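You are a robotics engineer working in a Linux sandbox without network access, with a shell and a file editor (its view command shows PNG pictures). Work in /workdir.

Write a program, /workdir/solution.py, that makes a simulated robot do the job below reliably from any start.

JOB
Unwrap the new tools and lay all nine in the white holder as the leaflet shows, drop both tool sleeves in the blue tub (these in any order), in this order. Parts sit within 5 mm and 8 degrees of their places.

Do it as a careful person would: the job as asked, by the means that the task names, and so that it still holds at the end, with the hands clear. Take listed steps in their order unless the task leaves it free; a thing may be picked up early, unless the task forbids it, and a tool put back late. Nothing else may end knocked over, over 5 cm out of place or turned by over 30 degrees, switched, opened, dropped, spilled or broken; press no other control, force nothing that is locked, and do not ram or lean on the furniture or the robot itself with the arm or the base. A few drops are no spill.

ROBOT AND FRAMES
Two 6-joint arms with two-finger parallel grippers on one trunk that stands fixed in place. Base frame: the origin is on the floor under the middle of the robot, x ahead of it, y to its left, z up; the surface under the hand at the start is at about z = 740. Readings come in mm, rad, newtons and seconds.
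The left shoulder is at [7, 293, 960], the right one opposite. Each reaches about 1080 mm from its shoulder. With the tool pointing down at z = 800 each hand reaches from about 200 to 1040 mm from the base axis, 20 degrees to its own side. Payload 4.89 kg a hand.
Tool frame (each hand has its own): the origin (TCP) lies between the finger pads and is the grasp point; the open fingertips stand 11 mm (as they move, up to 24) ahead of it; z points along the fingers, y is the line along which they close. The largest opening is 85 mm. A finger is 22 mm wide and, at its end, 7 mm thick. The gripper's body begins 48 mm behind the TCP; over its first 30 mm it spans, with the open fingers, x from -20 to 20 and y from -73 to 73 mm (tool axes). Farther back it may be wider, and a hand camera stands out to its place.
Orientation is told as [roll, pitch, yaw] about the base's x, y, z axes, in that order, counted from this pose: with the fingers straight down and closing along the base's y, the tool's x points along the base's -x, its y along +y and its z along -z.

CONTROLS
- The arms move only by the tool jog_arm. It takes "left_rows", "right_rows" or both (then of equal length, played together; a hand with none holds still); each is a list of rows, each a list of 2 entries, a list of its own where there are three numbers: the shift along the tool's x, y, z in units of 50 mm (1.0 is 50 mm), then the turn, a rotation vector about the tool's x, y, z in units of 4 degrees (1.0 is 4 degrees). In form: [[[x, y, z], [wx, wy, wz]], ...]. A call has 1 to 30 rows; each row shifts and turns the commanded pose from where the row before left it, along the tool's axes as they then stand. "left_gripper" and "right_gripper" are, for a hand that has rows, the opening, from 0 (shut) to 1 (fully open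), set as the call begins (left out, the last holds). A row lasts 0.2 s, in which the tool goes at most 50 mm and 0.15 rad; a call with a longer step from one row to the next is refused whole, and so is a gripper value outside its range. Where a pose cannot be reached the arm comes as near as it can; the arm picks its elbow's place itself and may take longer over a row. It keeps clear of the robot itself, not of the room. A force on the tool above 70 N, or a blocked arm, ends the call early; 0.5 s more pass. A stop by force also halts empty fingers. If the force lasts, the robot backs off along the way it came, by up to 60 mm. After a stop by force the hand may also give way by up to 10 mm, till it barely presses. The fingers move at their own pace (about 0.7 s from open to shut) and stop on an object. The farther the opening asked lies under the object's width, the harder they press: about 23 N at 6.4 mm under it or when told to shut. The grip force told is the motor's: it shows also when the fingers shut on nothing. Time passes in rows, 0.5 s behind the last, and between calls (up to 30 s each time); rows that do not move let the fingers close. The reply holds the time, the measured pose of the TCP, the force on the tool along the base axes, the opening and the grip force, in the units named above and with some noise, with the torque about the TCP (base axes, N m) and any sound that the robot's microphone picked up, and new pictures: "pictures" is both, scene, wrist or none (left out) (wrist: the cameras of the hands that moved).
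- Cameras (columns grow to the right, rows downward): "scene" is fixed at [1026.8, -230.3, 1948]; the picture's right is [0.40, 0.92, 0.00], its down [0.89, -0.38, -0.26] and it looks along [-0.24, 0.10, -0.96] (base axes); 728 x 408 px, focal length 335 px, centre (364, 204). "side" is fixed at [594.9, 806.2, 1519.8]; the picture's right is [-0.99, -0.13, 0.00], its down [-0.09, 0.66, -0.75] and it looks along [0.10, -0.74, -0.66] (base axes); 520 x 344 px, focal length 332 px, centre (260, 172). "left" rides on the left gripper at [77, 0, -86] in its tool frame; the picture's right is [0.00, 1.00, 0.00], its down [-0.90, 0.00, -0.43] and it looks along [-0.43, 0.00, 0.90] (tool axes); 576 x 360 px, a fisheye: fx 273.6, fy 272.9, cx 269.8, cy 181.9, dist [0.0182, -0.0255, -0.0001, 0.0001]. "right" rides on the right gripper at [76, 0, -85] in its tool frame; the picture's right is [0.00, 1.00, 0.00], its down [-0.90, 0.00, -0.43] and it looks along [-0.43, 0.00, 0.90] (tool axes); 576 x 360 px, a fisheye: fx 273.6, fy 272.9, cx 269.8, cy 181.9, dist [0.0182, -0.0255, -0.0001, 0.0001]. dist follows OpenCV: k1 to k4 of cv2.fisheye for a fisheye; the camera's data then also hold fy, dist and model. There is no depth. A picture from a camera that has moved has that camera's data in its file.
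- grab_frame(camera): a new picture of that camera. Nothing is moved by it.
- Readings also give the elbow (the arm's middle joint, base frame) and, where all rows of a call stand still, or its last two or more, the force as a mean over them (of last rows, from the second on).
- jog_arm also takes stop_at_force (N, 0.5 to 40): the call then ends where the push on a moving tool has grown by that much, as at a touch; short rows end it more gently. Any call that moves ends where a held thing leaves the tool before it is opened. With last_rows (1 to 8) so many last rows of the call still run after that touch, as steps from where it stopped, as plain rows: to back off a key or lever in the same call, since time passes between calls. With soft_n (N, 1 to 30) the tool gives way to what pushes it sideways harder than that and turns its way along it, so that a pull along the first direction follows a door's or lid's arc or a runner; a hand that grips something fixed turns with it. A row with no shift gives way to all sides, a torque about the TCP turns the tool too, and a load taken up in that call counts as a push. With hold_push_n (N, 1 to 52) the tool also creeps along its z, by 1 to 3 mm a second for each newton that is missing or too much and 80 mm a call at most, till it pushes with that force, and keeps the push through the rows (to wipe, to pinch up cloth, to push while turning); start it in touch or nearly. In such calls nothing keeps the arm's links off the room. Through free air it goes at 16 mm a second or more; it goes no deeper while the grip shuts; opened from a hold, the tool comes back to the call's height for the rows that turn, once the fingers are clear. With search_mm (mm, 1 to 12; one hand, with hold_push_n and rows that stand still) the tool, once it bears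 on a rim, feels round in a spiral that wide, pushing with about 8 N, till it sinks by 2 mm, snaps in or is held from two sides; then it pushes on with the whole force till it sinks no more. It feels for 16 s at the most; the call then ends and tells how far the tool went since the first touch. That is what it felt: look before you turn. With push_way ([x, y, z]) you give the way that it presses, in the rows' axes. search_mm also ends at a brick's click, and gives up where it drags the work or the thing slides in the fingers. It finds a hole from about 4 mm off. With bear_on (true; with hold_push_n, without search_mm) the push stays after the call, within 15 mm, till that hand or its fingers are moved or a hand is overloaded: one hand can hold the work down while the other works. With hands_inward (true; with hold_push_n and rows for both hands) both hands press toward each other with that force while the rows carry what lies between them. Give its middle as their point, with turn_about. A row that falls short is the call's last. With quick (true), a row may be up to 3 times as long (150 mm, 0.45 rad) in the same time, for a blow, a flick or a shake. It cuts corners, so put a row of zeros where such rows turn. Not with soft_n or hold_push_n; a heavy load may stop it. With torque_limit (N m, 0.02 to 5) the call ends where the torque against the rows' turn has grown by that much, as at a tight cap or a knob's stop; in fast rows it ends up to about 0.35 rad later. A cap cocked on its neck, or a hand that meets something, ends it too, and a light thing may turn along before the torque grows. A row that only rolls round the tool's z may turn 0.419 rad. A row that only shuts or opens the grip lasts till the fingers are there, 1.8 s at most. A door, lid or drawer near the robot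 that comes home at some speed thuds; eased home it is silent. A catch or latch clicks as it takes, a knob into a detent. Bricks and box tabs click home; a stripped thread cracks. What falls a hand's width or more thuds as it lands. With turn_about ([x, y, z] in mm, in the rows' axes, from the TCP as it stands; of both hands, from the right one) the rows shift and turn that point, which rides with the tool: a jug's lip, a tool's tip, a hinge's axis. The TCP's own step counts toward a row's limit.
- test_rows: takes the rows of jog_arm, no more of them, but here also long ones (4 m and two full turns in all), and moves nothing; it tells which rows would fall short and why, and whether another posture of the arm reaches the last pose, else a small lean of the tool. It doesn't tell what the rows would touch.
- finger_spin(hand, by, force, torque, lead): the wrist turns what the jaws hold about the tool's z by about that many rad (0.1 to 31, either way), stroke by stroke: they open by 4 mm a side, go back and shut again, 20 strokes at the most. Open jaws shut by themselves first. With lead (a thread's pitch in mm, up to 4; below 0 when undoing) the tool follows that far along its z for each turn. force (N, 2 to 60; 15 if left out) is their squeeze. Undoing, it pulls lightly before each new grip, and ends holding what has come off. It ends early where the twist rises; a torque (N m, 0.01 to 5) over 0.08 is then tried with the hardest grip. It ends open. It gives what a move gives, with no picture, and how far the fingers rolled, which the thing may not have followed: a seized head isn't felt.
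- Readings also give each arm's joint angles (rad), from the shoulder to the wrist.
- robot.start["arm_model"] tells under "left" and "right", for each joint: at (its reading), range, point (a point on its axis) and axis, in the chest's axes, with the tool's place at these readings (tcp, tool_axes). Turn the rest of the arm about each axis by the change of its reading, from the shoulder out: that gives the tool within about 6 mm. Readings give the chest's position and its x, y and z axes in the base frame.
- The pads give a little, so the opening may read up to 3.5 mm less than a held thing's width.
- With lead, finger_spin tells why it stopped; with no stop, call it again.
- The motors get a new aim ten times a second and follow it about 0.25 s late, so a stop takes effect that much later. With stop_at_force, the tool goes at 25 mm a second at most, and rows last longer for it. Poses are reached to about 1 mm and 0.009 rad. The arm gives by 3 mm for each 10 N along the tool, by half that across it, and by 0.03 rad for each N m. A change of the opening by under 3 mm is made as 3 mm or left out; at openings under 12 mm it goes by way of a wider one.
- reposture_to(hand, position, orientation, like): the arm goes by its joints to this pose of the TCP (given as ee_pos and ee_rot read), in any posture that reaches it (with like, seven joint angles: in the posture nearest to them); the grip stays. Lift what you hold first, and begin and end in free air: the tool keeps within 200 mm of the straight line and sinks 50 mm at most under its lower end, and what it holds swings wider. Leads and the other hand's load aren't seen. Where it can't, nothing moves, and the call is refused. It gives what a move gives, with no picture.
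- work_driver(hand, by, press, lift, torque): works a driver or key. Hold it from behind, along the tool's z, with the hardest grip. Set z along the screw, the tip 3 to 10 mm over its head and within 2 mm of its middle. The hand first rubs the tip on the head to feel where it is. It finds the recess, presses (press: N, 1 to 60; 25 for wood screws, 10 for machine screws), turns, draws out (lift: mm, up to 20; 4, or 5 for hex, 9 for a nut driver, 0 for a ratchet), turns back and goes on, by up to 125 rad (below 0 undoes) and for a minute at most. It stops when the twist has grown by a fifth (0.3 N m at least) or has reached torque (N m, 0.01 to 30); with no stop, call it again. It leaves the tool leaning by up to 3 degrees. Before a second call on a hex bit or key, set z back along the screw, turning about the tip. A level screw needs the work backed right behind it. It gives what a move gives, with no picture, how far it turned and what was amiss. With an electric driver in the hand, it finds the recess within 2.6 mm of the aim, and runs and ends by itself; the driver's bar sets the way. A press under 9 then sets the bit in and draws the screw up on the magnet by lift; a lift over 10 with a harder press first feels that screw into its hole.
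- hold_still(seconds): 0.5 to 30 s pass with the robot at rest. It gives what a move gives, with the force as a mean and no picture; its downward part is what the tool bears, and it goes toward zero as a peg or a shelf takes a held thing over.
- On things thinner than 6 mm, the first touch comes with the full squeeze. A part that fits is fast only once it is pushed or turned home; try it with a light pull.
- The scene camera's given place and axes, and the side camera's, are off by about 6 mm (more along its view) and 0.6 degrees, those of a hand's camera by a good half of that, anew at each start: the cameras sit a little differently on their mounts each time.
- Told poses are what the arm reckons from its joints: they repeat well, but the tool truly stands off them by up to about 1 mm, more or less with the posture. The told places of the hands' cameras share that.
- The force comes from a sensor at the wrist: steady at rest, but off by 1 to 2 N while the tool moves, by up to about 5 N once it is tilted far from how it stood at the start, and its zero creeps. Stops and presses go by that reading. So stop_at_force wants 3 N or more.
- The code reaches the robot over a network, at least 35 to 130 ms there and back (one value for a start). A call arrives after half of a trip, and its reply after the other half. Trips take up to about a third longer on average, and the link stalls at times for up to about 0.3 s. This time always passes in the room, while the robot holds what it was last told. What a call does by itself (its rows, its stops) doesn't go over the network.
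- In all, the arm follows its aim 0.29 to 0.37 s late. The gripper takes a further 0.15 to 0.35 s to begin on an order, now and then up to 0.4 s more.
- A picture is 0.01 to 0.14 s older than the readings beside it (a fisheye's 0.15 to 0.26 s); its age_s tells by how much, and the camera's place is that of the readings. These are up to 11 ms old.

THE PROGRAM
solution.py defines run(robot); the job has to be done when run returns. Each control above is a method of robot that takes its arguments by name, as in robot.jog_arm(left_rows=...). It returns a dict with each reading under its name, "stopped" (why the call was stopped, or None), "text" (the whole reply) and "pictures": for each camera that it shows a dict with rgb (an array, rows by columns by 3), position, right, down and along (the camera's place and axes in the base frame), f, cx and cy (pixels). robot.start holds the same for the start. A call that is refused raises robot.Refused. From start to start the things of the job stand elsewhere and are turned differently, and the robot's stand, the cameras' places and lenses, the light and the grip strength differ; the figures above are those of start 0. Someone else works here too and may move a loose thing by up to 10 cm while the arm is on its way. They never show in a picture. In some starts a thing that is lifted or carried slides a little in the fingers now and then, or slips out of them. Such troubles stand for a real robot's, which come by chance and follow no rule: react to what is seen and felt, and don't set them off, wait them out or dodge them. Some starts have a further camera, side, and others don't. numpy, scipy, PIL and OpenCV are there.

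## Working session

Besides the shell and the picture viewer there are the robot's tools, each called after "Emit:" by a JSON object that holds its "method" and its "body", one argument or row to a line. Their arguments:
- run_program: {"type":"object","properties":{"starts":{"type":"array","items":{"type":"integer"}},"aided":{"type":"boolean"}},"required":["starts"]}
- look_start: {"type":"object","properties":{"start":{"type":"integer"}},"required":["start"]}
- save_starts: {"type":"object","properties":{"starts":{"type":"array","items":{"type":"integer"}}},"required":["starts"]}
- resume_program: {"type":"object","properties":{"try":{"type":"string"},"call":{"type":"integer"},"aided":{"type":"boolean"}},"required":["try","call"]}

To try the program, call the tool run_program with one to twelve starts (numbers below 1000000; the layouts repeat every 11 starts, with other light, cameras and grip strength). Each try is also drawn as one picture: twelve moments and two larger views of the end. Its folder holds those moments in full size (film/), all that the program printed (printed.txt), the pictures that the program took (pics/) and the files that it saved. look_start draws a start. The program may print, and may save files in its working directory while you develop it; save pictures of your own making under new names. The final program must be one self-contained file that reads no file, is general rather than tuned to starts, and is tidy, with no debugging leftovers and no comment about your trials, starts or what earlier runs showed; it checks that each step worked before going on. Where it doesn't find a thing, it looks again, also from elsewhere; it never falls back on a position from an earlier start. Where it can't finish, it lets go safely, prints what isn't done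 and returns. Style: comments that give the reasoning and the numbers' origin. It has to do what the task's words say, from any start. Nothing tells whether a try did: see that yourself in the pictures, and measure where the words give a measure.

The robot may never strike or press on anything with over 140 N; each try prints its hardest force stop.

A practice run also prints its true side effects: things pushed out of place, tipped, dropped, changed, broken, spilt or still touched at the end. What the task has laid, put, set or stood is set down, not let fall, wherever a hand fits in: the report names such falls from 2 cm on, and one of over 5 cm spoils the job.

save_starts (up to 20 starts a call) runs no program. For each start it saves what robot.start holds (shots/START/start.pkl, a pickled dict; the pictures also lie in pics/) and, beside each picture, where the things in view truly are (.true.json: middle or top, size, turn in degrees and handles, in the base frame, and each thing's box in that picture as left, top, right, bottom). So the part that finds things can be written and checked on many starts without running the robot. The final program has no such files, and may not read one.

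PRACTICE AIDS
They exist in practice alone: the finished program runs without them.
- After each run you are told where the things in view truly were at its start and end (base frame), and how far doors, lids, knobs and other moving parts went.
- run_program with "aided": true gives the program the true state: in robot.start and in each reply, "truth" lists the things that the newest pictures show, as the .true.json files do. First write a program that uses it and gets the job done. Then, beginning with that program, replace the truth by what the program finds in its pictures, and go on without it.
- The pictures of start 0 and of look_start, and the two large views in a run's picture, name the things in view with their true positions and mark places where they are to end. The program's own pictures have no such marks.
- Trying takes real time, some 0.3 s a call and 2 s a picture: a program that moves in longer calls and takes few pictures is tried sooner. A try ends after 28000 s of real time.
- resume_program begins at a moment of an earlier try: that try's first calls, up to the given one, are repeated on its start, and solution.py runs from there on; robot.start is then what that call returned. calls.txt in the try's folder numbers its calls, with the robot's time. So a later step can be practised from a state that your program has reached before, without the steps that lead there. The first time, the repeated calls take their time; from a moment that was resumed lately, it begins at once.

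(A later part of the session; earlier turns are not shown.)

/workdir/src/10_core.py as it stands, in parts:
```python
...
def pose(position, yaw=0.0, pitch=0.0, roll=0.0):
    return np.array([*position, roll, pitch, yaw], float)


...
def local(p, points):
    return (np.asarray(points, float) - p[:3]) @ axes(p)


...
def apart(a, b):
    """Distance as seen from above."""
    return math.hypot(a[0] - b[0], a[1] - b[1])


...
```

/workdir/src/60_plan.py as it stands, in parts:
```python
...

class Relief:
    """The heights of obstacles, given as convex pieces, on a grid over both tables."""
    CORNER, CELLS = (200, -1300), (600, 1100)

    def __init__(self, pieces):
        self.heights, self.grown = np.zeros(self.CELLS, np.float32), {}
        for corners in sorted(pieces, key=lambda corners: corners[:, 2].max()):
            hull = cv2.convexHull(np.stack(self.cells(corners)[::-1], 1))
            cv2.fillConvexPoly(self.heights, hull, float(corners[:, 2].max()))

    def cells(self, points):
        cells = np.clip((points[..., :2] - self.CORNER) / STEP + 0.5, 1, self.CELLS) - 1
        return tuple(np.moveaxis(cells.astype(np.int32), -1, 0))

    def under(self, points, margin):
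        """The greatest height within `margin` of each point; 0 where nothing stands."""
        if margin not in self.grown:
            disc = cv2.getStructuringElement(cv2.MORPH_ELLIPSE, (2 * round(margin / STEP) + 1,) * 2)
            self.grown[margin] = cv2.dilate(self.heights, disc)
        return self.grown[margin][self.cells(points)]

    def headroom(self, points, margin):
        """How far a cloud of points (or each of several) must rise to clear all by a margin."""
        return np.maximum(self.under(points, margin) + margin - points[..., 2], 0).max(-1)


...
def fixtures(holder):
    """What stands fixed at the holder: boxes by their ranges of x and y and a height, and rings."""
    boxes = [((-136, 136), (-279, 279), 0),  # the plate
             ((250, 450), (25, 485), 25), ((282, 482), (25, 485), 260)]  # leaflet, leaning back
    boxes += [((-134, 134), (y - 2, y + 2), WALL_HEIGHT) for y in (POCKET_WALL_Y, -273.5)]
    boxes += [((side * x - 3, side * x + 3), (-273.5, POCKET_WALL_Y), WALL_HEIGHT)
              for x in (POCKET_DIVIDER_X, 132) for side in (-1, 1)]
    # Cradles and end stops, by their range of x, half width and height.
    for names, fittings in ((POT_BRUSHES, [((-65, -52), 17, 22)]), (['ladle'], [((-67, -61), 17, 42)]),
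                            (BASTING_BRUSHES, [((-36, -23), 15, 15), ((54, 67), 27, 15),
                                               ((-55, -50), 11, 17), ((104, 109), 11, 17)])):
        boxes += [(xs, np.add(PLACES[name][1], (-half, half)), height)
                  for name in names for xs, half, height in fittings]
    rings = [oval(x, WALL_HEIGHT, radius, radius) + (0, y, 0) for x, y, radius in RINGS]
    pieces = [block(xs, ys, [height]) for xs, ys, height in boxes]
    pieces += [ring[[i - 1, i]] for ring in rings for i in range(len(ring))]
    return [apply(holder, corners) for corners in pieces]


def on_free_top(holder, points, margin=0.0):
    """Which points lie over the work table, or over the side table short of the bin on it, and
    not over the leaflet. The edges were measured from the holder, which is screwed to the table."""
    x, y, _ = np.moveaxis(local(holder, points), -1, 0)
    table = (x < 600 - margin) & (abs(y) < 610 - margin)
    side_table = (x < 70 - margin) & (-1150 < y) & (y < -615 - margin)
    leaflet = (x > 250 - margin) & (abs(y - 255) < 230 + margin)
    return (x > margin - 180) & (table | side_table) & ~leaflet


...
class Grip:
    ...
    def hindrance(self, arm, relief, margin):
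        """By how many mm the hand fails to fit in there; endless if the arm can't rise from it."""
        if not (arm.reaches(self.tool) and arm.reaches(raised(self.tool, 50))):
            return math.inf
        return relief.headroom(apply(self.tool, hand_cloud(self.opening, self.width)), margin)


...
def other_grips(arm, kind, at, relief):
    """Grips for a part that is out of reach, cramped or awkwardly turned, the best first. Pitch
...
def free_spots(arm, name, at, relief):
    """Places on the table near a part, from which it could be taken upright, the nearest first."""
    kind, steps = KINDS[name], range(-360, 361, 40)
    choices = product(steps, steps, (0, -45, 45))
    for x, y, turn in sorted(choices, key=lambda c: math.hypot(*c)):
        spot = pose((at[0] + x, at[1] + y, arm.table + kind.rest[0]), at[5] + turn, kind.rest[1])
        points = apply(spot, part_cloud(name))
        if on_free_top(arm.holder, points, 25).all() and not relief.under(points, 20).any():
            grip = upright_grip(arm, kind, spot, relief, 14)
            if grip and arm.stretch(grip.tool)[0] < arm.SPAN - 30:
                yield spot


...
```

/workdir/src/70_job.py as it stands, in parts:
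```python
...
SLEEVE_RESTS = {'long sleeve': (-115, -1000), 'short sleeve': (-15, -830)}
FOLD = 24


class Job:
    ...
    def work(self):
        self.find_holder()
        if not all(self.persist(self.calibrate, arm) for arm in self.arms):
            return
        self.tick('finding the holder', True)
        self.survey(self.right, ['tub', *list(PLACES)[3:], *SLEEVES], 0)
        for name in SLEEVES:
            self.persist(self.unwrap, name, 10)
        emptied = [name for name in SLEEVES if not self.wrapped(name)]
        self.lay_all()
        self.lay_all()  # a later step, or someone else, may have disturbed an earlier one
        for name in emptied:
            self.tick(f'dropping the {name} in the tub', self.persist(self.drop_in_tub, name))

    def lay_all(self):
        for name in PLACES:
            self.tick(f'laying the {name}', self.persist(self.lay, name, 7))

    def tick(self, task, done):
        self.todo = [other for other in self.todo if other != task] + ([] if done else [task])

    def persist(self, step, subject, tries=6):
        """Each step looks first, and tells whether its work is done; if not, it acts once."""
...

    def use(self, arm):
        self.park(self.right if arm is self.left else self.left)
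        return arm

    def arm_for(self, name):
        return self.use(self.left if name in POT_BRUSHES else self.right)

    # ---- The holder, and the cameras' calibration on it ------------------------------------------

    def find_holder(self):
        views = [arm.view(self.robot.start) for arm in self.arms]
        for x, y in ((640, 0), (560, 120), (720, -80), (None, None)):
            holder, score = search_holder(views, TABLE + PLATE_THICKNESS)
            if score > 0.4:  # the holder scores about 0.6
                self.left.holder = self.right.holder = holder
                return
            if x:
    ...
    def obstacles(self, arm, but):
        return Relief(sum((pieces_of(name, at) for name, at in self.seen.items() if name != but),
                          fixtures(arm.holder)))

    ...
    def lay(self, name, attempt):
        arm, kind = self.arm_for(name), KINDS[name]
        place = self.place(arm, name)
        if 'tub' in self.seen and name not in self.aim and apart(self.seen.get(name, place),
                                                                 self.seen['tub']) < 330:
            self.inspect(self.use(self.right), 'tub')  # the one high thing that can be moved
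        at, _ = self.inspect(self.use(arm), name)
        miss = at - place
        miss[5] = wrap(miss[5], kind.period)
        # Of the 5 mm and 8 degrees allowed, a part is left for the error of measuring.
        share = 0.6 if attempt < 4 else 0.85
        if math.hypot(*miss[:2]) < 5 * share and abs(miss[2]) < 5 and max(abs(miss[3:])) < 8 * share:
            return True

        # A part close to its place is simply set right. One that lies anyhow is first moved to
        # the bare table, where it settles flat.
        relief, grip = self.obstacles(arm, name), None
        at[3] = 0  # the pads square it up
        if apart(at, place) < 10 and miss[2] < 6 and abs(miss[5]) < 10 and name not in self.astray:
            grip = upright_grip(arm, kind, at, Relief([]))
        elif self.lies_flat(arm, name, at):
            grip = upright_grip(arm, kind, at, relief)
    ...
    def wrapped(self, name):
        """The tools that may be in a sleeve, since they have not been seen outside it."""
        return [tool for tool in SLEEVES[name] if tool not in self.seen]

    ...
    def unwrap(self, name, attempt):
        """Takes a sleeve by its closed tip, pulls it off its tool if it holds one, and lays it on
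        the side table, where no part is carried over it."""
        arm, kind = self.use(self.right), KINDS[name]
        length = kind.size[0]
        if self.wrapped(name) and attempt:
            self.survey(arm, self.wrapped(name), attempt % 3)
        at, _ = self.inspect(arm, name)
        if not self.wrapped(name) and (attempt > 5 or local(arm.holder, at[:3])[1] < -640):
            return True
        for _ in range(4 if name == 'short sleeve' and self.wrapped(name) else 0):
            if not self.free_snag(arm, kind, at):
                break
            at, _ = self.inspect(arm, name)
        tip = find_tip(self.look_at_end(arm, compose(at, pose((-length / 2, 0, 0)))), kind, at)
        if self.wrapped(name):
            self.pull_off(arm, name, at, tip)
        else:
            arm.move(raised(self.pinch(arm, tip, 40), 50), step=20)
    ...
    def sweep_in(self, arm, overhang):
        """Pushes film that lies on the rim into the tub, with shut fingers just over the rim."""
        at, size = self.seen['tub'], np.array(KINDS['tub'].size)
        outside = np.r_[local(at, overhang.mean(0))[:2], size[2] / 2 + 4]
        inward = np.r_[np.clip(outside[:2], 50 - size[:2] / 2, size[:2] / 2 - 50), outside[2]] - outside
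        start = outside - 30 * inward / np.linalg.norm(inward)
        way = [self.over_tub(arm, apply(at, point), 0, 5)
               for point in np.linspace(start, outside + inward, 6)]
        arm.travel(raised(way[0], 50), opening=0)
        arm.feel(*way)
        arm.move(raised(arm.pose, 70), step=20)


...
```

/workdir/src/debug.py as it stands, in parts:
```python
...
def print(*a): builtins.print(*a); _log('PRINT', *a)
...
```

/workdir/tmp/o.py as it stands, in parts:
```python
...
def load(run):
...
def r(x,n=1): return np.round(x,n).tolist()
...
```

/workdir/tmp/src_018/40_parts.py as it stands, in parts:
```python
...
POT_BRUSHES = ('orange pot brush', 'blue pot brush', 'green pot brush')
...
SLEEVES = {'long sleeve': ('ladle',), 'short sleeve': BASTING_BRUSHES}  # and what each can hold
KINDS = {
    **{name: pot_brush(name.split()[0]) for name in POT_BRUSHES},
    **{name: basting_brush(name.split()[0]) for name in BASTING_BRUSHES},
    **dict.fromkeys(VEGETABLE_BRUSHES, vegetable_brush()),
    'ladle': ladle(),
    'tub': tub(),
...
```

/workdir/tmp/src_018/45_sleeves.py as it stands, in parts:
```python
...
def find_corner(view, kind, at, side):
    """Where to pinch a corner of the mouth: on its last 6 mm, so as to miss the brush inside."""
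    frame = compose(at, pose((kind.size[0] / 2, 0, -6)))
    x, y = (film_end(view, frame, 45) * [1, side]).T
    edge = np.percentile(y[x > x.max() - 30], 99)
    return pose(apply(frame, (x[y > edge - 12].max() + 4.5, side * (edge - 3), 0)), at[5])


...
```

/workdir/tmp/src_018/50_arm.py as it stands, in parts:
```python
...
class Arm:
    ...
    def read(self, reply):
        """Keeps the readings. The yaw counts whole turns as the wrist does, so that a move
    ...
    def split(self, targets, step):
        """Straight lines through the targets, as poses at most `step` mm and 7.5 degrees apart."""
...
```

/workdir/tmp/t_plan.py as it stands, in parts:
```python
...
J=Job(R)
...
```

```bash
cd /workdir && cat src/50_arm.py src/debug.py dev/t_drop.py tmp/t_plan.py tmp/lg.sh tmp/story.py
```

```text
# ----------------------------------------------------------------------------------------------
# An arm
# ----------------------------------------------------------------------------------------------

class Trouble(Exception):
    """A step did not work. The caller frees the hand, looks again and tries anew."""


class Missing(Trouble):
    """A thing was not seen from anywhere, so that trying again is of no use."""


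class Arm:
    # From arm_model: the tool's length, the wrist's middle link and its offset from the arm's
    # plane. The two long links add up to 817 mm; 805 leaves the elbow slightly bent.
    TOOL, WRIST, OFFSET, SPAN = 242.0, 100.0, 127.0, 805.0
    TURN = 170.0  # the last joint's range is 175 degrees either way

    def __init__(self, robot, side):
        self.robot, self.side = robot, side
        self.sign = 1 if side == 'left' else -1
        self.shoulder = (np.array(robot.start['chest position'])
                         + robot.start['arm_model'][side]['point'][0])
        self.fix, self.white = np.zeros(6), np.ones(3)
        self.holder = None  # as this arm measures it; the two arms' reckonings differ a little
        self.shut = False
        self.read(robot.start)

    def read(self, reply):
        """Keeps the readings. The yaw counts whole turns as the wrist does, so that a move
        between two poses never winds it past its stop."""
        joints = reply[f'{self.side}_joint angles']
        wound = self.sign * math.degrees(joints[-1] - joints[0])
        roll, pitch, yaw = np.degrees(reply[f'{self.side}_ee_rot'])
        self.pose = pose(reply[f'{self.side}_ee_pos'], wound + wrap(yaw - wound), pitch, roll)
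        self.width = reply[f'{self.side}_width']
        return reply

    @property
    def table(self):
        return self.holder[2] - PLATE_THICKNESS

    def stretch(self, tool):
        """For a tool pose: the distance that the two long links span, the arm's bearing, and
        the last joint's angle."""
        ahead, left, back = axes(tool).T
        wrist = tool[:3] + self.TOOL * back - self.shoulder
        aside = math.asin(min(1, self.OFFSET / math.hypot(*wrist[:2])))
        swing = bearing(wrist) + self.sign * math.degrees(aside)
        normal = heading(swing + 90)
        link = np.cross(normal, back)
        link *= self.WRIST / np.linalg.norm(link)
        span = np.linalg.norm(wrist - link + self.sign * self.OFFSET * normal)
        twist = bearing((link @ ahead, -link @ left))
        return span, swing, tool[5] - swing + wrap(twist - tool[5] + swing)

    def reaches(self, tool):
        span, _, twist = self.stretch(tool)
        return span <= self.SPAN and abs(twist) <= self.TURN

    def drawn_in(self, tool):
        """The pose, moved toward the shoulder as far as the arm needs to reach it."""
        inward = np.r_[heading(bearing(self.shoulder - tool[:3])), 0, 0, 0]
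        while self.stretch(tool)[0] > self.SPAN and apart(tool, self.shoulder) > 400:
            tool = tool + 4 * inward
        return tool

    def aimed(self, target, distance):
        """The tool pose `distance` short of a target, leant outward as far as the reach asks."""
        axis = heading(self.stretch(target)[1] - 90)
        for angle in range(0, 62, 2):
            leant = Rotation.from_rotvec(angle * axis, degrees=True).as_matrix() @ axes(target)
            tool = from_axes(target[:3] + distance * leant[:, 2], leant, target[5])
            if self.stretch(tool)[0] <= self.SPAN:
                break
        return tool

    def wound(self, tool, period=360, limit=180):
        """The pose with that yaw, of those `period` apart, which winds the wrist least."""
        swing = self.stretch(tool)[1]
        return np.r_[tool[:5], swing + np.clip(wrap(tool[5] - swing, period), -limit, limit)]

    def jog(self, rows, opening, **options):
        if opening is not None:
            options[f'{self.side}_gripper'] = min(opening / 85, 1.0)
            self.shut = opening == 0
        return self.read(self.robot.jog_arm(**{f'{self.side}_rows': rows}, **options))['stopped']

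    def split(self, targets, step):
        """Straight lines through the targets, as poses at most `step` mm and 7.5 degrees apart."""
        way = [self.pose]
        for target in targets:
            change = target - way[-1]
            count = max(np.linalg.norm(change[:3]) / step, np.linalg.norm(change[3:]) / 7.5, 1)
            way += list(np.linspace(way[-1], target, math.ceil(count) + 1)[1:])
        return way[1:]

    def follow(self, targets, step, opening=None, **options):
        """Goes through the targets, bending the way inward where it would leave the arm's reach.
        Returns why it stopped, if it did."""
        way = [self.pose] + self.split(map(self.drawn_in, self.split(targets, step)), 48)
        rows = []
        for start, end in zip(way, way[1:]):
            before, after = axes(start) @ DOWN, axes(end) @ DOWN
            turn = Rotation.from_matrix(before.T @ after).as_rotvec(degrees=True)
            rows.append([((end - start)[:3] @ before / 50).tolist(), (turn / 4).tolist()])
        for first in range(0, len(rows), 30):
            stopped = self.jog(rows[first:first + 30], opening, **options)
            if stopped:
                return stopped
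            if np.linalg.norm(self.pose - way[min(first + 30, len(rows))]) > 15:
                return 'it fell short'
        return None

    def move(self, *targets, opening=None, step=40.0):
        stopped = self.follow(targets, step, opening)
        if stopped:
            raise Trouble(f'the {self.side} arm stopped: {stopped}')

    def feel(self, *targets, force=4.0):
        """Goes slowly through the poses, or until a touch. Returns how much of the way is left."""
        self.follow(targets, 4.5, stop_at_force=force)
        return np.linalg.norm(self.pose[:3] - targets[-1][:3])

    def grip(self, opening):
        self.jog([[[0, 0, 0], [0, 0, 0]]], opening)

    def travel(self, target, opening=None):
        """Goes up, across and down. 130 mm over the table, the fingers clear the tub's rim."""
        height = max(self.table + 130, target[2])
        up, across = raised(self.pose, height - self.pose[2]), raised(target, height - target[2])
        ways = ([up] if height > self.pose[2] + 3 else []) + [across]
        ways += [target] if height > target[2] else []
        self.move(*ways, opening=opening)

    def look(self):
        """A picture lags by up to 0.26 s, so the arm first rests for longer than that."""
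        self.read(self.robot.hold_still(seconds=0.5))
        return self.view(self.robot.grab_frame(camera=self.side))

    def view(self, reply):
        return View(reply['pictures'][self.side], self.pose, self.width, self.fix, self.white)


# ======================= DEBUG (development only) =======================
import builtins, pickle, time, traceback
_LOG = open('log.txt', 'w'); _DATA = open('data.pkl', 'wb'); _T0 = time.time()
_S = dict(truth=[], t=0, n=0, stack=[], job=None, calls=0)
def _log(*a): builtins.print(f"{_S['t']:6.1f} {time.time() - _T0:5.0f} c{_S['calls']:<4d}" + ' ' * len(_S['stack']), *a, file=_LOG, flush=True)
def print(*a): builtins.print(*a); _log('PRINT', *a)
def _f(x):
    if isinstance(x, np.ndarray): return str(np.round(x, 1).tolist()) if x.size <= 6 else 'arr'
    if isinstance(x, Arm): return x.side
    if isinstance(x, View): return f'v{getattr(x, "n", "")}'
    if isinstance(x, Grip): return 'grip' + _f(x.tool)
    if isinstance(x, (Kind, Relief)): return '.'
    if isinstance(x, (list, tuple)): return '(' + ','.join(map(_f, x)) + ')' if len(x) < 12 and not (x and isinstance(x[0], tuple) and len(x[0]) in (2, 3) and isinstance(x[0][0], np.ndarray)) else '..'
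    if isinstance(x, float): return f'{x:.2f}'
    return str(x)
_KEY = {'orange': 'orange', 'blue': 'blue-h', 'green': 'green-h', 'ladle': 'ladle', 'red': 'red b', 'cream': 'cream', 'vegetable': 'teal veg', 'tub': 'blue tub', 'long': 'tool sleeve', 'short': 'tool sleeve'}
def _err(name, at):
    T = [pose(t['centre'], t.get('yaw', at[5]), -t.get('tilt', 0)) for t in _S['truth'] if _KEY[name.split()[0]] in t['name']]
    if not T: return ''
    t = min(T, key=lambda t: apart(t, at))
    return 'ERR ' + _f(np.r_[local(level(t), at[:3]), at[4] - t[4], wrap(at[5] - t[5], KINDS[name].period)])
def _trace(owner, name, entry=True):
    fn = getattr(owner, name) if owner else globals()[name]
    def w(*a, **k):
        if entry: _log('>', name, *map(_f, a[1:] if owner else a))
        _S['stack'].append(name)
        try: r = fn(*a, **k)
        finally: _S['stack'].pop()
        if name == 'measure': _log('measure', a[2], _f(a[4]), '->', _f(r), _err(a[2], r[0]))
        elif name == 'spot': _log('spot', a[2], _f(r), _err(a[2], r) if r is not None else '')
        elif name == 'in_hand': _log('in_hand', _f(a[3]), '->', _f(r), _err(next(n for n in KINDS if KINDS[n] is a[2]), compose(a[1].pose, r)))
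        elif name == 'search': _log('search', [(round(s, 2), *np.round(p[[0, 1, 5]]).astype(int).tolist()) for s, p in r[:4]])
        elif name == 'fit':
            if _S['stack'][-1:] == ['in_hand']: _log('share', _f(r[1]))
        elif name == 'feel': _log('feel', _f(a[-1]), 'at', _f(a[0].pose), 'left', _f(r))
        elif name == 'grip': _log('grip', _f(a[1]), '->', a[0].width)
        elif name == 'carry_way': _log('way', len(r), np.round(r[::2, 2] - 740).astype(int).tolist())
        elif name == 'film_at_tub': _log('film', len(r[0]), len(r[1]), [t['centre'] for t in _S['truth'] if 'sleeve' in t['name']])
        elif r is not None: _log('<', name, _f(r))
        return r
    if owner: setattr(owner, name, w)
    else: globals()[name] = w
for _n in 'calibrate survey inspect lay fetch pick put pinch unwrap pull_off free_snag drop_in_tub sweep_in free_hands'.split(): _trace(Job, _n)
for _n in 'measure spot in_hand'.split(): _trace(Job, _n, False)
for _n in 'feel grip'.split(): _trace(Arm, _n, False)
for _n in 'search fit search_holder fit_holder plate_colour find_tip snag_side find_corner carry_way film_at_tub'.split(): _trace(None, _n, False)
_follow = Arm.follow
def _fo(self, targets, step, opening=None, **k):
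    targets = list(targets); r = _follow(self, targets, step, opening, **k)
    miss = self.pose - self.drawn_in(targets[-1])
    if r == 'it fell short' or (not r and np.linalg.norm(miss) > 4): _log('SHORT', r, _f(miss), _f(targets[-1]))
    return r
Arm.follow = _fo
_view = Arm.view
def _v(self, reply):
    v = _view(self, reply); v.n = _S['n']; _S['n'] += 1
    _S['truth'] = reply.get('truth', [])
    p = dict(v.picture); p['rgb'] = cv2.imencode('.png', p['rgb'])[1]
    pickle.dump(dict(n=v.n, hand=self.side, pic=p, tool=self.pose, w=self.width, fix=self.fix, white=self.white, H=self.holder, truth=_S['truth'], stack=list(_S['stack']), subject=_S.get('subject'), seen=dict(_S['job'].seen)), _DATA); _DATA.flush()
    _log(f'view v{v.n}', self.side, _f(self.pose))
    return v
Arm.view = _v
_persist = Job.persist
def _p(self, step, subject, *a):
    _S['subject'] = _f(subject); return _persist(self, step, subject, *a)
Job.persist = _p
_init = Job.__init__
def _i(self, robot): _S['job'] = self; _init(self, robot)
Job.__init__ = _i
_LIMIT = [1600, 4200]
class _Abort(BaseException): pass
class _Robot:
    def __init__(s, r): s._r = r; s.start = r.start; s.Refused = r.Refused
    def __getattr__(s, n):
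        def call(**k):
            rep = getattr(s._r, n)(**k); _S['calls'] += 1; _S['t'] = rep.get('t', _S['t'])
            if rep.get('stopped') and ('stop_at_force' not in k or 'left the' in rep['stopped']): _log('STOPPED', rep['stopped'])
            for h in ('left', 'right'):
                F = rep.get(h + '_ft_force')
                if F is not None and np.linalg.norm(F) > 10: _log('FORCE', h, F, rep[h + '_ee_pos'])
            if any(w in rep.get('text', '') for w in ('sound', 'thud', 'heard')): _log('SOUND', [l for l in rep['text'].splitlines() if any(w in l for w in ('sound', 'thud', 'heard'))])
            if _S['t'] > _LIMIT[0] or time.time() - _T0 > _LIMIT[1]: raise _Abort()
            return rep
        return call
_run = run
def run(robot):
    try: _run(_Robot(robot))
    except _Abort: print('ABORT', _S['stack'], _S.get('subject'))
    except Exception: _log(traceback.format_exc()); raise
def print(*a): _log('PRINT', *a)
_LIMIT[:] = [2400, 4200]
def _work(self):
    self.find_holder()
    for arm in self.arms: self.persist(self.calibrate, arm)
    self.survey(self.right, ['tub', *list(PLACES)[3:], *SLEEVES], 0)
    for name in SLEEVES: self.persist(self.unwrap, name, 9)
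    self.lay_all(); self.lay_all()
    builtins.print([t for t in self.todo if 'lay' in t], len(_dropped))
Job.work = _work
_dropped = []
_move = Arm.move
def _mv(self, *targets, opening=None, step=40.0):
    name = _S.get('subject')
    if _S['stack'][-1:] == ['put'] and step == 25 and name not in _dropped:
        rng = np.random.default_rng(int(abs(_S['job'].robot.start['left_ee_pos'][0]) * 10) + _S['calls'])
        if rng.random() < 0.6 and len(targets) > 6:
            _dropped.append(name)
            k = int(rng.integers(len(targets) // 3, len(targets) - 1))
            _move(self, *targets[:k], step=step)
            try: _move(self, *targets[k:k + 4], step=step, opening=self.width + 8)
            except Trouble: pass
            _log('DROP', name, k, len(targets), _f(self.pose))
            raise Trouble('test drop')
    return _move(self, *targets, opening=opening, step=step)
Arm.move = _mv
exec(open('/workdir/tmp/o.py').read())
import time,re,types
start=pickle.load(open('/workdir/shots/0/start.pkl','rb'))
class R: pass
R.start=start
J=Job(R)
def plan(d,name,at):
    arm=J.left if d['hand']=='left' else J.right; arm.holder=d['H']; arm.pose=d['tool']; J.seen={k:v for k,v in d['seen'].items() if k not in SLEEVES}; J.missed=[]
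    t=time.time(); relief=J.obstacles(arm,name); res={}
    J.pick=lambda arm,name,at,grip: res.update(grip=grip); J.put=lambda arm,name,held,spot,e: res.update(spot=spot)
    at[3]=0; up=upright_grip(arm,KINDS[name],at,relief)
    try: J.fetch(arm,name,at,relief)
    except Trouble as e: return str(e)
    g=res['grip']; return f"up={up is not None} along={local(level(at),apply(g.tool,(0,0,-fingertip(g.width))))[[0,2]].round()} rpy={r(g.tool[3:]-[0,0,at[5]],0)} short={g.shortfall:.0f} hind={g.hindrance(arm,relief,3):.0f} spot={r((res['spot']-at)[[0,1,5]],0)} {time.time()-t:.1f}s"
for run in [r_.split('/')[-1] for p in sys.argv[1].split(',') for r_ in sorted(glob.glob(f'/workdir/runs/{p}*'))]:
    D=load(run); done=[]; n=None
    for l in open(f'/workdir/runs/{run}/log.txt'):
        m=re.search(r'view v(\d+)',l)
        if m: n=int(m[1])
        m=re.search(r'> fetch \w+ (.*?) (\[.*?\])',l)
        if m and m[1] not in done:
            done.append(m[1]); print(run[9:],m[1][:5],r(eval(m[2]),0),plan(D[n],m[1],np.array(eval(m[2]))))
#!/bin/bash
# lg.sh RUN FROM TO [regex] : compact log between sim times
awk -v a=$2 -v b=$3 '$1>=a && $1<=b' runs/$1/log.txt | grep -E "${4:-spot|PRINT|> lay|in_hand|share|grip 0|> fetch|> unwrap|> drop|STOP|SOUND|snag|film|Trace|Error}" | sed -E 's/^ *([0-9]+)\.[0-9] +[0-9]+ +(c[0-9]+) +/\1 \2 /; s/, /,/g; s/ basting brush| pot brush|etable brush//; s/-0\.0/0/g; s/\.0([],])/\1/g' | cut -c1-170
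import sys,re
run,name=sys.argv[1],sys.argv[2]; mx=int(sys.argv[3]) if len(sys.argv)>3 else 9
out=[];cur=None
def sh(s): return re.sub(r'(-?\d+)\.\d+',r'\1',s).replace(', ',',').replace('-0,','0,')
for l in open(f'/workdir/runs/{run}/log.txt'):
    m=re.match(r'\s*([\d.]+)\s+\d+ (c\d+)\s+(.*)',l)
    if not m: continue
    t,c,b=m.groups()
    if b.startswith('> lay '):
        cur=None
        if name in b: cur=[f'{float(t):.0f}s {c} #{b.split()[-1]}']; out.append(cur)
    elif cur is not None:
        if b.startswith('spot') and name in b: cur.append('seen'+sh(b[b.index('['):] if '[' in b else ' None').replace(' ERR ','E'))
        elif b.startswith('< inspect') and 'tub' not in cur[-1]: cur.append(b.split(',')[-1].rstrip(')'))
        elif b.startswith('> pick'): cur.append('pick'+sh(b[b.index('grip['):][4:]))
        elif b.startswith('> fetch'): cur.append('FETCH')
        elif b.startswith('> survey'): cur.append('survey')
        elif b.startswith('feel'): cur.append('f'+sh(b.split()[-1]))
        elif b.startswith('grip 0 '): cur.append('g'+b.split()[-1])
        elif b.startswith(('DROP','FORCE','SHORT')): cur.append(sh(b)[:5])
        elif b.startswith('PRINT') and 'test drop' not in b: cur.append('!'+b[20:55])
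for c in out[:mx]: print(' '.join(c))
```

```bash
cd /workdir && cat tmp/o.py && python3 tmp/story.py 018_start46 ladle 9; grep -n "fetch right ladle" runs/018_start46/log.txt
```

```text
import pickle, sys, glob, numpy as np, cv2
exec(''.join(open(f).read() for f in sorted(glob.glob('/workdir/src/[0-9]*.py'))), globals())
HOLDERS={0:(705,-63),1:(655,87),2:(705,87),3:(755,137),4:(605,87),5:(705,87),6:(755,-63),7:(755,137),8:(655,-13),9:(655,-13),10:(655,87)}
KEY = {'orange': 'orange', 'blue': 'blue-h', 'green': 'green-h', 'ladle': 'ladle', 'red': 'red b', 'cream': 'cream', 'vegetable': 'teal veg', 'tub': 'blue tub', 'long': 'tool sleeve', 'short': 'tool sleeve'}
_C={}
def load(run):
    if run not in _C:
        _C.clear()
        out=[]
        with open(f'/workdir/runs/{run}/data.pkl','rb') as f:
            while True:
                try: d=pickle.load(f)
                except (EOFError,pickle.UnpicklingError): break
                d['run']=run; out.append(d)
        _C[run]=out
    return _C[run]
def view(d):
    p=dict(d['pic']); p['rgb']=cv2.imdecode(p['rgb'],1)
    v=View(p,d['tool'],d['w'],d['fix'],d['white']); v.d=d; return v
def trueH(d): return pose((*HOLDERS[int(d['run'].split('start')[1])%11],750))
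def truths(d,name):
    "true poses, moved into the arm's reckoning"
    T=[pose(t['centre'],t.get('yaw',0),-t.get('tilt',0)) for t in d['truth'] if KEY[name.split()[0]] in t['name']]
    c=(30,135 if d['hand']=='left' else -170,0); off=apply(d['H'],c)-apply(trueH(d),c)
    return [t+np.r_[off,0,0,0] for t in T]
def err(name,at,d):
    T=truths(d,name)
    if not T: return None
    t=min(T,key=lambda t:apart(t,at))
    return np.r_[local(level(t),at[:3]),at[3],at[4]-t[4],wrap(at[5]-t[5],KINDS[name].period)]
def r(x,n=1): return np.round(x,n).tolist()
def draw(v,shape=None,at=None,look=None,scale=2,crop=None,col=(255,0,255)):
    im=v.picture['rgb'] if look is None else np.repeat((np.clip(v.strength(look),0,1)*255).astype(np.uint8)[...,None],3,2)
    im=cv2.resize(im,None,fx=scale,fy=scale,interpolation=cv2.INTER_CUBIC)
    if shape is not None:
        P=[]
        for lk in {l for l,_ in shape}:
            try: pts,_=outline(v,shape,at,lk)
            except ValueError: continue
            px=(v.project(apply(at,pts))+0.5)*scale-0.5; P.append(px)
            for x,y in px: cv2.circle(im,(int(round(x)),int(round(y))),1,col if lk else (0,255,255),-1)
        if crop:
            P=np.vstack(P); c=(P.min(0)+P.max(0))/2; w,h=crop
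            x=int(np.clip(c[0]-w/2,0,im.shape[1]-w)); y=int(np.clip(c[1]-h/2,0,im.shape[0]-h)); im=im[y:y+h,x:x+w]
    im=np.ascontiguousarray(im); cv2.putText(im,f"{v.d['run'][2:]} v{v.d['n']}",(3,12),0,0.4,(255,255,0),1)
    return im
def sheet(ims,cols,name='a'):
    h=max(i.shape[0] for i in ims); w=max(i.shape[1] for i in ims)
    S=np.zeros((h*((len(ims)+cols-1)//cols),w*cols,3),np.uint8)
    for k,i in enumerate(ims): S[k//cols*h:k//cols*h+i.shape[0],k%cols*w:k%cols*w+i.shape[1]]=i
    cv2.imwrite(f'/workdir/tmp/{name}.png',S[...,::-1])
627s c460 #0 seen[611,-343,744,0,-13,89]E[0,0,-1,0,-0] v99 pick[611,-343,765,0,0,89] f0 g15.9 DROP 
652s c471 #1 seen[658,-48,762,9,-7,4]E[-1,2,0,0,-1] seen[659,-49,763,-9,-7,6]E[0,0,0,0,0] v102 FETCH !there is no way to take the ladle
666s c485 #2 seen[659,-50,762,-12,-6,7]E[0,0,0,0,1] v104 FETCH !there is no way to take the ladle
674s c493 #3 seen[659,-49,763,-6,-7,6]E[0,0,0,0,0] v106 FETCH !there is no way to take the ladle
683s c501 #4 seen[658,-50,763,-11,-6,7]E[-1,0,0,0,1] v108 FETCH !there is no way to take the ladle
691s c509 #5 seen[659,-49,763,-8,-7,6]E[0,0,0,0,0] v110 FETCH !there is no way to take the ladle
700s c517 #6 seen[659,-49,762,-7,-7,6]E[0,0,0,0,0] v112 FETCH !there is no way to take the ladle
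1441s c1006 #0 seen[659,-49,763,0,-7,5]E[0,1,0,0,-0] v209 FETCH pick[620,-53,779,0,0,5] f0 g17.0 f16
1470s c1021 #1 seen[657,-248,744,0,-12,5]E[-1,0,-1,0,-0] v211 pick[657,-248,765,0,0,5] f0 g15.9 f8
602: 662.3  1082 c483   > fetch right ladle [659.3, -49.9, 763.2, 0.0, -7.1, 6.9] ..
617: 670.6  1091 c491   > fetch right ladle [659.2, -50.3, 762.8, 0.0, -6.7, 7.3] ..
632: 679.1  1099 c499   > fetch right ladle [659.1, -49.6, 763.0, 0.0, -7.1, 6.6] ..
647: 687.6  1107 c507   > fetch right ladle [658.9, -50.4, 763.6, 0.0, -6.4, 7.3] ..
662: 695.8  1116 c515   > fetch right ladle [659.3, -49.8, 763.0, 0.0, -7.3, 6.9] ..
677: 704.2  1125 c523   > fetch right ladle [659.1, -49.7, 762.8, 0.0, -7.4, 6.6] ..
1479:1452.0  1832 c1013  > fetch right ladle [659.5, -49.0, 763.1, 0.0, -7.0, 5.7] ..
```

```bash
cd /workdir && cat > tmp/t46.py <<'E'
exec(open('/workdir/tmp/t_plan.py').read().split('for run in')[0])
D=load('018_start46'); d=D[102]
arm=J.right; arm.holder=d['H']; arm.pose=d['tool']; J.seen={k:v for k,v in d['seen'].items() if k not in SLEEVES}
for k,v in J.seen.items(): print(k,r(v,0))
at=np.array([659.3, -49.9, 763.2, 0.0, -7.1, 6.9]); name='ladle'
relief=J.obstacles(arm,name)
G=other_grips(arm,KINDS[name],at,relief); print(len(G)); 
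for g in G[:5]: print(r(g.tool,0),g.hindrance(arm,relief,3))
S=list(islice(free_spots(arm,name,at,relief),40)); print(len(S),[r(s[[0,1,5]],0) for s in S[:8]])
h=np.clip((relief.heights-735)*6,0,255).astype(np.uint8)[::-1,::-1]
cv2.imwrite('tmp/a.png',h)
E
python3 tmp/t46.py
```

```text
tub [929.0, -37.0, 776.0, 0.0, 0.0, 90.0]
red basting brush [827.0, -292.0, 745.0, 0.0, -0.0, 77.0]
vegetable brush 1 [766.0, -449.0, 751.0, 0.0, -0.0, 168.0]
vegetable brush 2 [935.0, -418.0, 751.0, -0.0, 0.0, 151.0]
vegetable brush 3 [1007.0, -243.0, 751.0, -0.0, 0.0, 125.0]
ladle [659.0, -48.0, 762.0, 10.0, -8.0, 4.0]
cream basting brush [720.0, -279.0, 746.0, 0.0, -0.0, 91.0]
orange pot brush [709.0, 309.0, 766.0, -0.0, 0.0, -1.0]
blue pot brush [709.0, 216.0, 766.0, -0.0, 0.0, 360.0]
green pot brush [744.0, 156.0, 767.0, 0.0, -5.0, 331.0]
1792
[624.0, -54.0, 780.0, 0.0, 0.0, 7.0] 0.0
[612.0, -56.0, 778.0, 0.0, 0.0, 7.0] 0.0
[620.0, -55.0, 780.0, -0.0, -8.0, 7.0] 0.0
[627.0, -54.0, 780.0, 0.0, 8.0, 7.0] 0.0
[624.0, -54.0, 780.0, 0.0, 0.0, 187.0] 0.0
0 []
```

```bash
cd /workdir && python3 - <<'E'
p='src/60_plan.py'; s=open(p).read()
s=s.replace("""    kind, steps = KINDS[name], range(-360, 361, 40)
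    choices = product(steps, steps, (0, -45, 45))
""","""    kind, steps = KINDS[name], range(-480, 481, 30)
    choices = product(steps, steps, (0, -45, 45, -90, 90))
""")
open(p,'w').write(s)
E
time python3 tmp/t46.py | tail -1; time python3 tmp/t_plan.py 016 2>&1 | cut -c1-170
```

```text
19 [[659.0, -320.0, -83.0], [629.0, -320.0, -83.0], [629.0, -320.0, 97.0], [599.0, -320.0, -83.0], [599.0, -320.0, 97.0], [659.0, -350.0, -83.0], [659.0, -350.0, 97.0], [629.0, -350.0, -83.0]]
33 green [731.0, 150.0, 786.0, 0.0, -17.0, 64.0] up=False along=[-34. -21.] rpy=[0.0, 0.0, 0.0] short=0 hind=0 spot=[0.0, 150.0, -45.0] 0.8s
33 veget [942.0, -345.0, 752.0, 0.0, 0.0, 174.0] up=False along=[ 0. -4.] rpy=[0.0, -32.0, -180.0] short=0 hind=0 spot=[-30.0, -30.0, 0.0] 0.4s
33 veget [1064.0, -536.0, 752.0, 0.0, 0.0, 41.0] up=False along=[ 0. -3.] rpy=[-0.0, -40.0, 0.0] short=0 hind=0 spot=[-150.0, 0.0, 0.0] 0.4s
33 blue  [706.0, 45.0, 766.0, 0.0, -4.0, 15.0] up=True along=[  0. -11.] rpy=[0.0, 0.0, 0.0] short=0 hind=0 spot=[0.0, 240.0, 0.0] 0.8s
34 veget [782.0, -241.0, 749.0, 0.0, -2.0, 7.0] up=True along=[ 0. -4.] rpy=[0.0, 0.0, -0.0] short=0 hind=0 spot=[0.0, -30.0, 0.0] 0.3s
35 veget [1009.0, -241.0, 751.0, 0.0, -0.0, 126.0] up=False along=[ 0. -3.] rpy=[-5.0, 24.0, 0.0] short=0 hind=0 spot=[-90.0, -30.0, 0.0] 0.4s
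36 red b [828.0, -250.0, 745.0, 0.0, -0.0, 87.0] up=True along=[-18.  -5.] rpy=[0.0, 0.0, 0.0] short=0 hind=0 spot=[0.0, 0.0, 0.0] 0.7s
36 veget [1024.0, -261.0, 751.0, 0.0, 0.0, 102.0] up=False along=[ 0. -4.] rpy=[0.0, -16.0, -90.0] short=0 hind=0 spot=[-90.0, -60.0, 0.0] 0.3s
36 veget [1057.0, -391.0, 751.0, 0.0, -0.0, 46.0] up=False along=[ 0. -3.] rpy=[0.0, -32.0, 0.0] short=0 hind=0 spot=[-120.0, 0.0, 0.0] 0.4s
37 veget [931.0, -279.0, 752.0, 0.0, -0.0, 166.0] up=False along=[ 0. -4.] rpy=[10.0, 0.0, -180.0] short=0 hind=0 spot=[0.0, -30.0, 0.0] 0.3s
38 veget [966.0, -370.0, 751.0, 0.0, -0.0, 175.0] up=False along=[ 0. -4.] rpy=[0.0, -8.0, -180.0] short=0 hind=0 spot=[-30.0, -30.0, 0.0] 0.3s
39 veget [955.0, -554.0, 750.0, 0.0, -0.0, 95.0] up=False along=[ 0. -4.] rpy=[5.0, 0.0, -180.0] short=0 hind=0 spot=[-30.0, 0.0, 0.0] 0.3s
39 veget [1038.0, -552.0, 750.0, 0.0, -0.0, 173.0] up=False along=[ 0. -4.] rpy=[0.0, -24.0, -180.0] short=0 hind=0 spot=[-120.0, 0.0, 0.0] 0.3s
39 veget [1002.0, -437.0, 750.0, 0.0, 0.0, 172.0] up=False along=[ 0. -4.] rpy=[-0.0, -16.0, -180.0] short=0 hind=0 spot=[-60.0, 0.0, 0.0] 0.3s
40 veget [1045.0, -199.0, 751.0, 0.0, -0.0, 144.0] up=False along=[ 0. -4.] rpy=[0.0, 40.0, -270.0] short=0 hind=0 spot=[-120.0, -60.0, 0.0] 0.4s
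40 veget [1021.0, -315.0, 751.0, 0.0, 0.0, 174.0] up=False along=[ 0. -4.] rpy=[-0.0, -16.0, -180.0] short=0 hind=0 spot=[-90.0, 0.0, 0.0] 0.4s
43 veget [911.0, -250.0, 750.0, 0.0, 0.0, 16.0] up=False along=[ 0. -4.] rpy=[0.0, 0.0, -90.0] short=0 hind=0 spot=[0.0, -30.0, 0.0] 0.3s
real	0m1.314s
user	0m1.449s
sys	0m0.070s

real	0m8.413s
user	0m7.752s
sys	0m0.252s
```

```bash
cd /workdir && grep -h "grip 0 -> [5-9][0-9]" runs/01[468]*/log.txt | wc -l; grep "grip 0 -> [5-9][0-9]" runs/01[468]*/log.txt | head -20; du -sh runs; df -h /workdir | tail -1
```

```text
21
runs/014_start22/log.txt: 417.0   735 c239     grip 0 -> 74.8
runs/014_start24/log.txt: 482.3  1070 c280     grip 0 -> 74.3
runs/014_start25/log.txt: 443.9   635 c270     grip 0 -> 74.8
runs/014_start26/log.txt: 470.4   804 c283     grip 0 -> 74.8
runs/014_start28/log.txt: 429.9   735 c255     grip 0 -> 74.8
runs/014_start29/log.txt: 499.5  1143 c298     grip 0 -> 73.9
runs/014_start32/log.txt: 482.6   707 c290     grip 0 -> 75.1
runs/016_start33/log.txt: 747.6  1194 c455     grip 0 -> 74.8
runs/016_start35/log.txt: 483.5   793 c283     grip 0 -> 74.5
runs/016_start36/log.txt: 448.8   671 c286     grip 0 -> 74.4
runs/016_start37/log.txt: 435.1   951 c261     grip 0 -> 74.4
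runs/016_start40/log.txt: 547.5   904 c336     grip 0 -> 73.6
runs/018_start44/log.txt: 593.2   966 c367     grip 0 -> 74.8
runs/018_start46/log.txt:1043.8  1439 c734     grip 0 -> 75.1
runs/018_start46/log.txt:1117.8  1511 c783     grip 0 -> 75.1
runs/018_start46/log.txt:1190.0  1580 c829     grip 0 -> 74.4
runs/018_start47/log.txt: 748.2  1045 c469     grip 0 -> 74.9
runs/018_start51/log.txt: 670.2  1031 c417     grip 0 -> 74.4
runs/018_start52/log.txt: 644.1   931 c419     grip 0 -> 73.1
runs/018_start52/log.txt: 946.8  1304 c669     grip 0 -> 74.8
4.8G	runs
/dev/vda        252G  6.3G   75G   8% /
```

```bash
cd /workdir && cp -r src tmp/src_019pre && python3 - <<'E'
def sub(p,a,b):
    s=open(p).read(); assert s.count(a)==1,(p,a,s.count(a)); open(p,'w').write(s.replace(a,b))
J='src/70_job.py'; P='src/60_plan.py'; S='src/45_sleeves.py'
sub(J,"FOLD = 24\n","FOLD = 24  # the opening that pinches up a fold of film: enough to hold, and only 10 mm high\n")
sub(J,"""            self.tick(f'dropping the {name} in the tub', self.persist(self.drop_in_tub, name))
""","""            self.tick(f'dropping the {name} in the tub', self.persist(self.drop_in_tub, name))
        self.lay_all()  # it has to hold at the end
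""")
sub(J,"""        # Of the 5 mm and 8 degrees allowed, a part is left for the error of measuring.
        share = 0.6 if attempt < 4 else 0.85
        if math.hypot(*miss[:2]) < 5 * share and abs(miss[2]) < 5 and max(abs(miss[3:])) < 8 * share:
            return True
""","""        # A part just laid is set right unless it lies well within the 5 mm and 8 degrees allowed.
        # At a later check, or after three tries, only the error of measuring is kept in hand.
        share = 0.6 if 0 < attempt < 4 else 0.85
        if apart(at, place) < 5 * share and abs(miss[2]) < 5 and max(abs(miss[3:])) < 8 * share:
            return True
""")
sub(J,"""        they land on the tool inside, they try again `away` mm farther on. Returns the hand's pose.\"\"\"""",
"""        they land on the tool inside, they try again `away` mm on. Returns the hand's pose.\"\"\"""")
sub(J,"""        if not self.wrapped(name) and (attempt > 5 or local(arm.holder, at[:3])[1] < -640):
            return True
""","""        aside = local(arm.holder, at[:3])[1] < SIDE_TABLE_Y - 25
        if not self.wrapped(name) and (aside or attempt > 5):  # if need be, it can stay here
            return True
""")
sub(J,"""        inward = np.r_[np.clip(outside[:2], 50 - size[:2] / 2, size[:2] / 2 - 50), outside[2]] - outside
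""","""        inner = size[:2] / 2 - 50
        inward = np.r_[np.clip(outside[:2], -inner, inner) - outside[:2], 0]
""")
sub(J,"""    # ---- The holder, and the cameras' calibration on it ------------------------------------------
""","""    # ---- The holder, and the cameras' calibration on it ----------------------------------------
""")
sub(P,"""class Relief:""","""SIDE_TABLE_Y = -615  # where the side table begins, in the holder's frame


class Relief:""")
sub(P,"(y < -615 - margin)","(y < SIDE_TABLE_Y - margin)")
sub(P,"""    for names, fittings in ((POT_BRUSHES, [((-65, -52), 17, 22)]), (['ladle'], [((-67, -61), 17, 42)]),
""","""    for names, fittings in ((POT_BRUSHES, [((-65, -52), 17, 22)]),
                            (['ladle'], [((-67, -61), 17, 42)]),
""")
sub(S,'''"""Where to pinch a corner of the mouth: on its last 6 mm, so as to miss the brush inside."""''',
'''"""Where to pinch a corner of the mouth: with the 22 mm wide fingers on just its last 6.5 mm,
    so as to miss the brush inside."""''')
E
awk 'length>100{print FILENAME": "FNR": "length}' src/[0-9]*.py; ./mk.sh
```

```text
1610 solution.py
```

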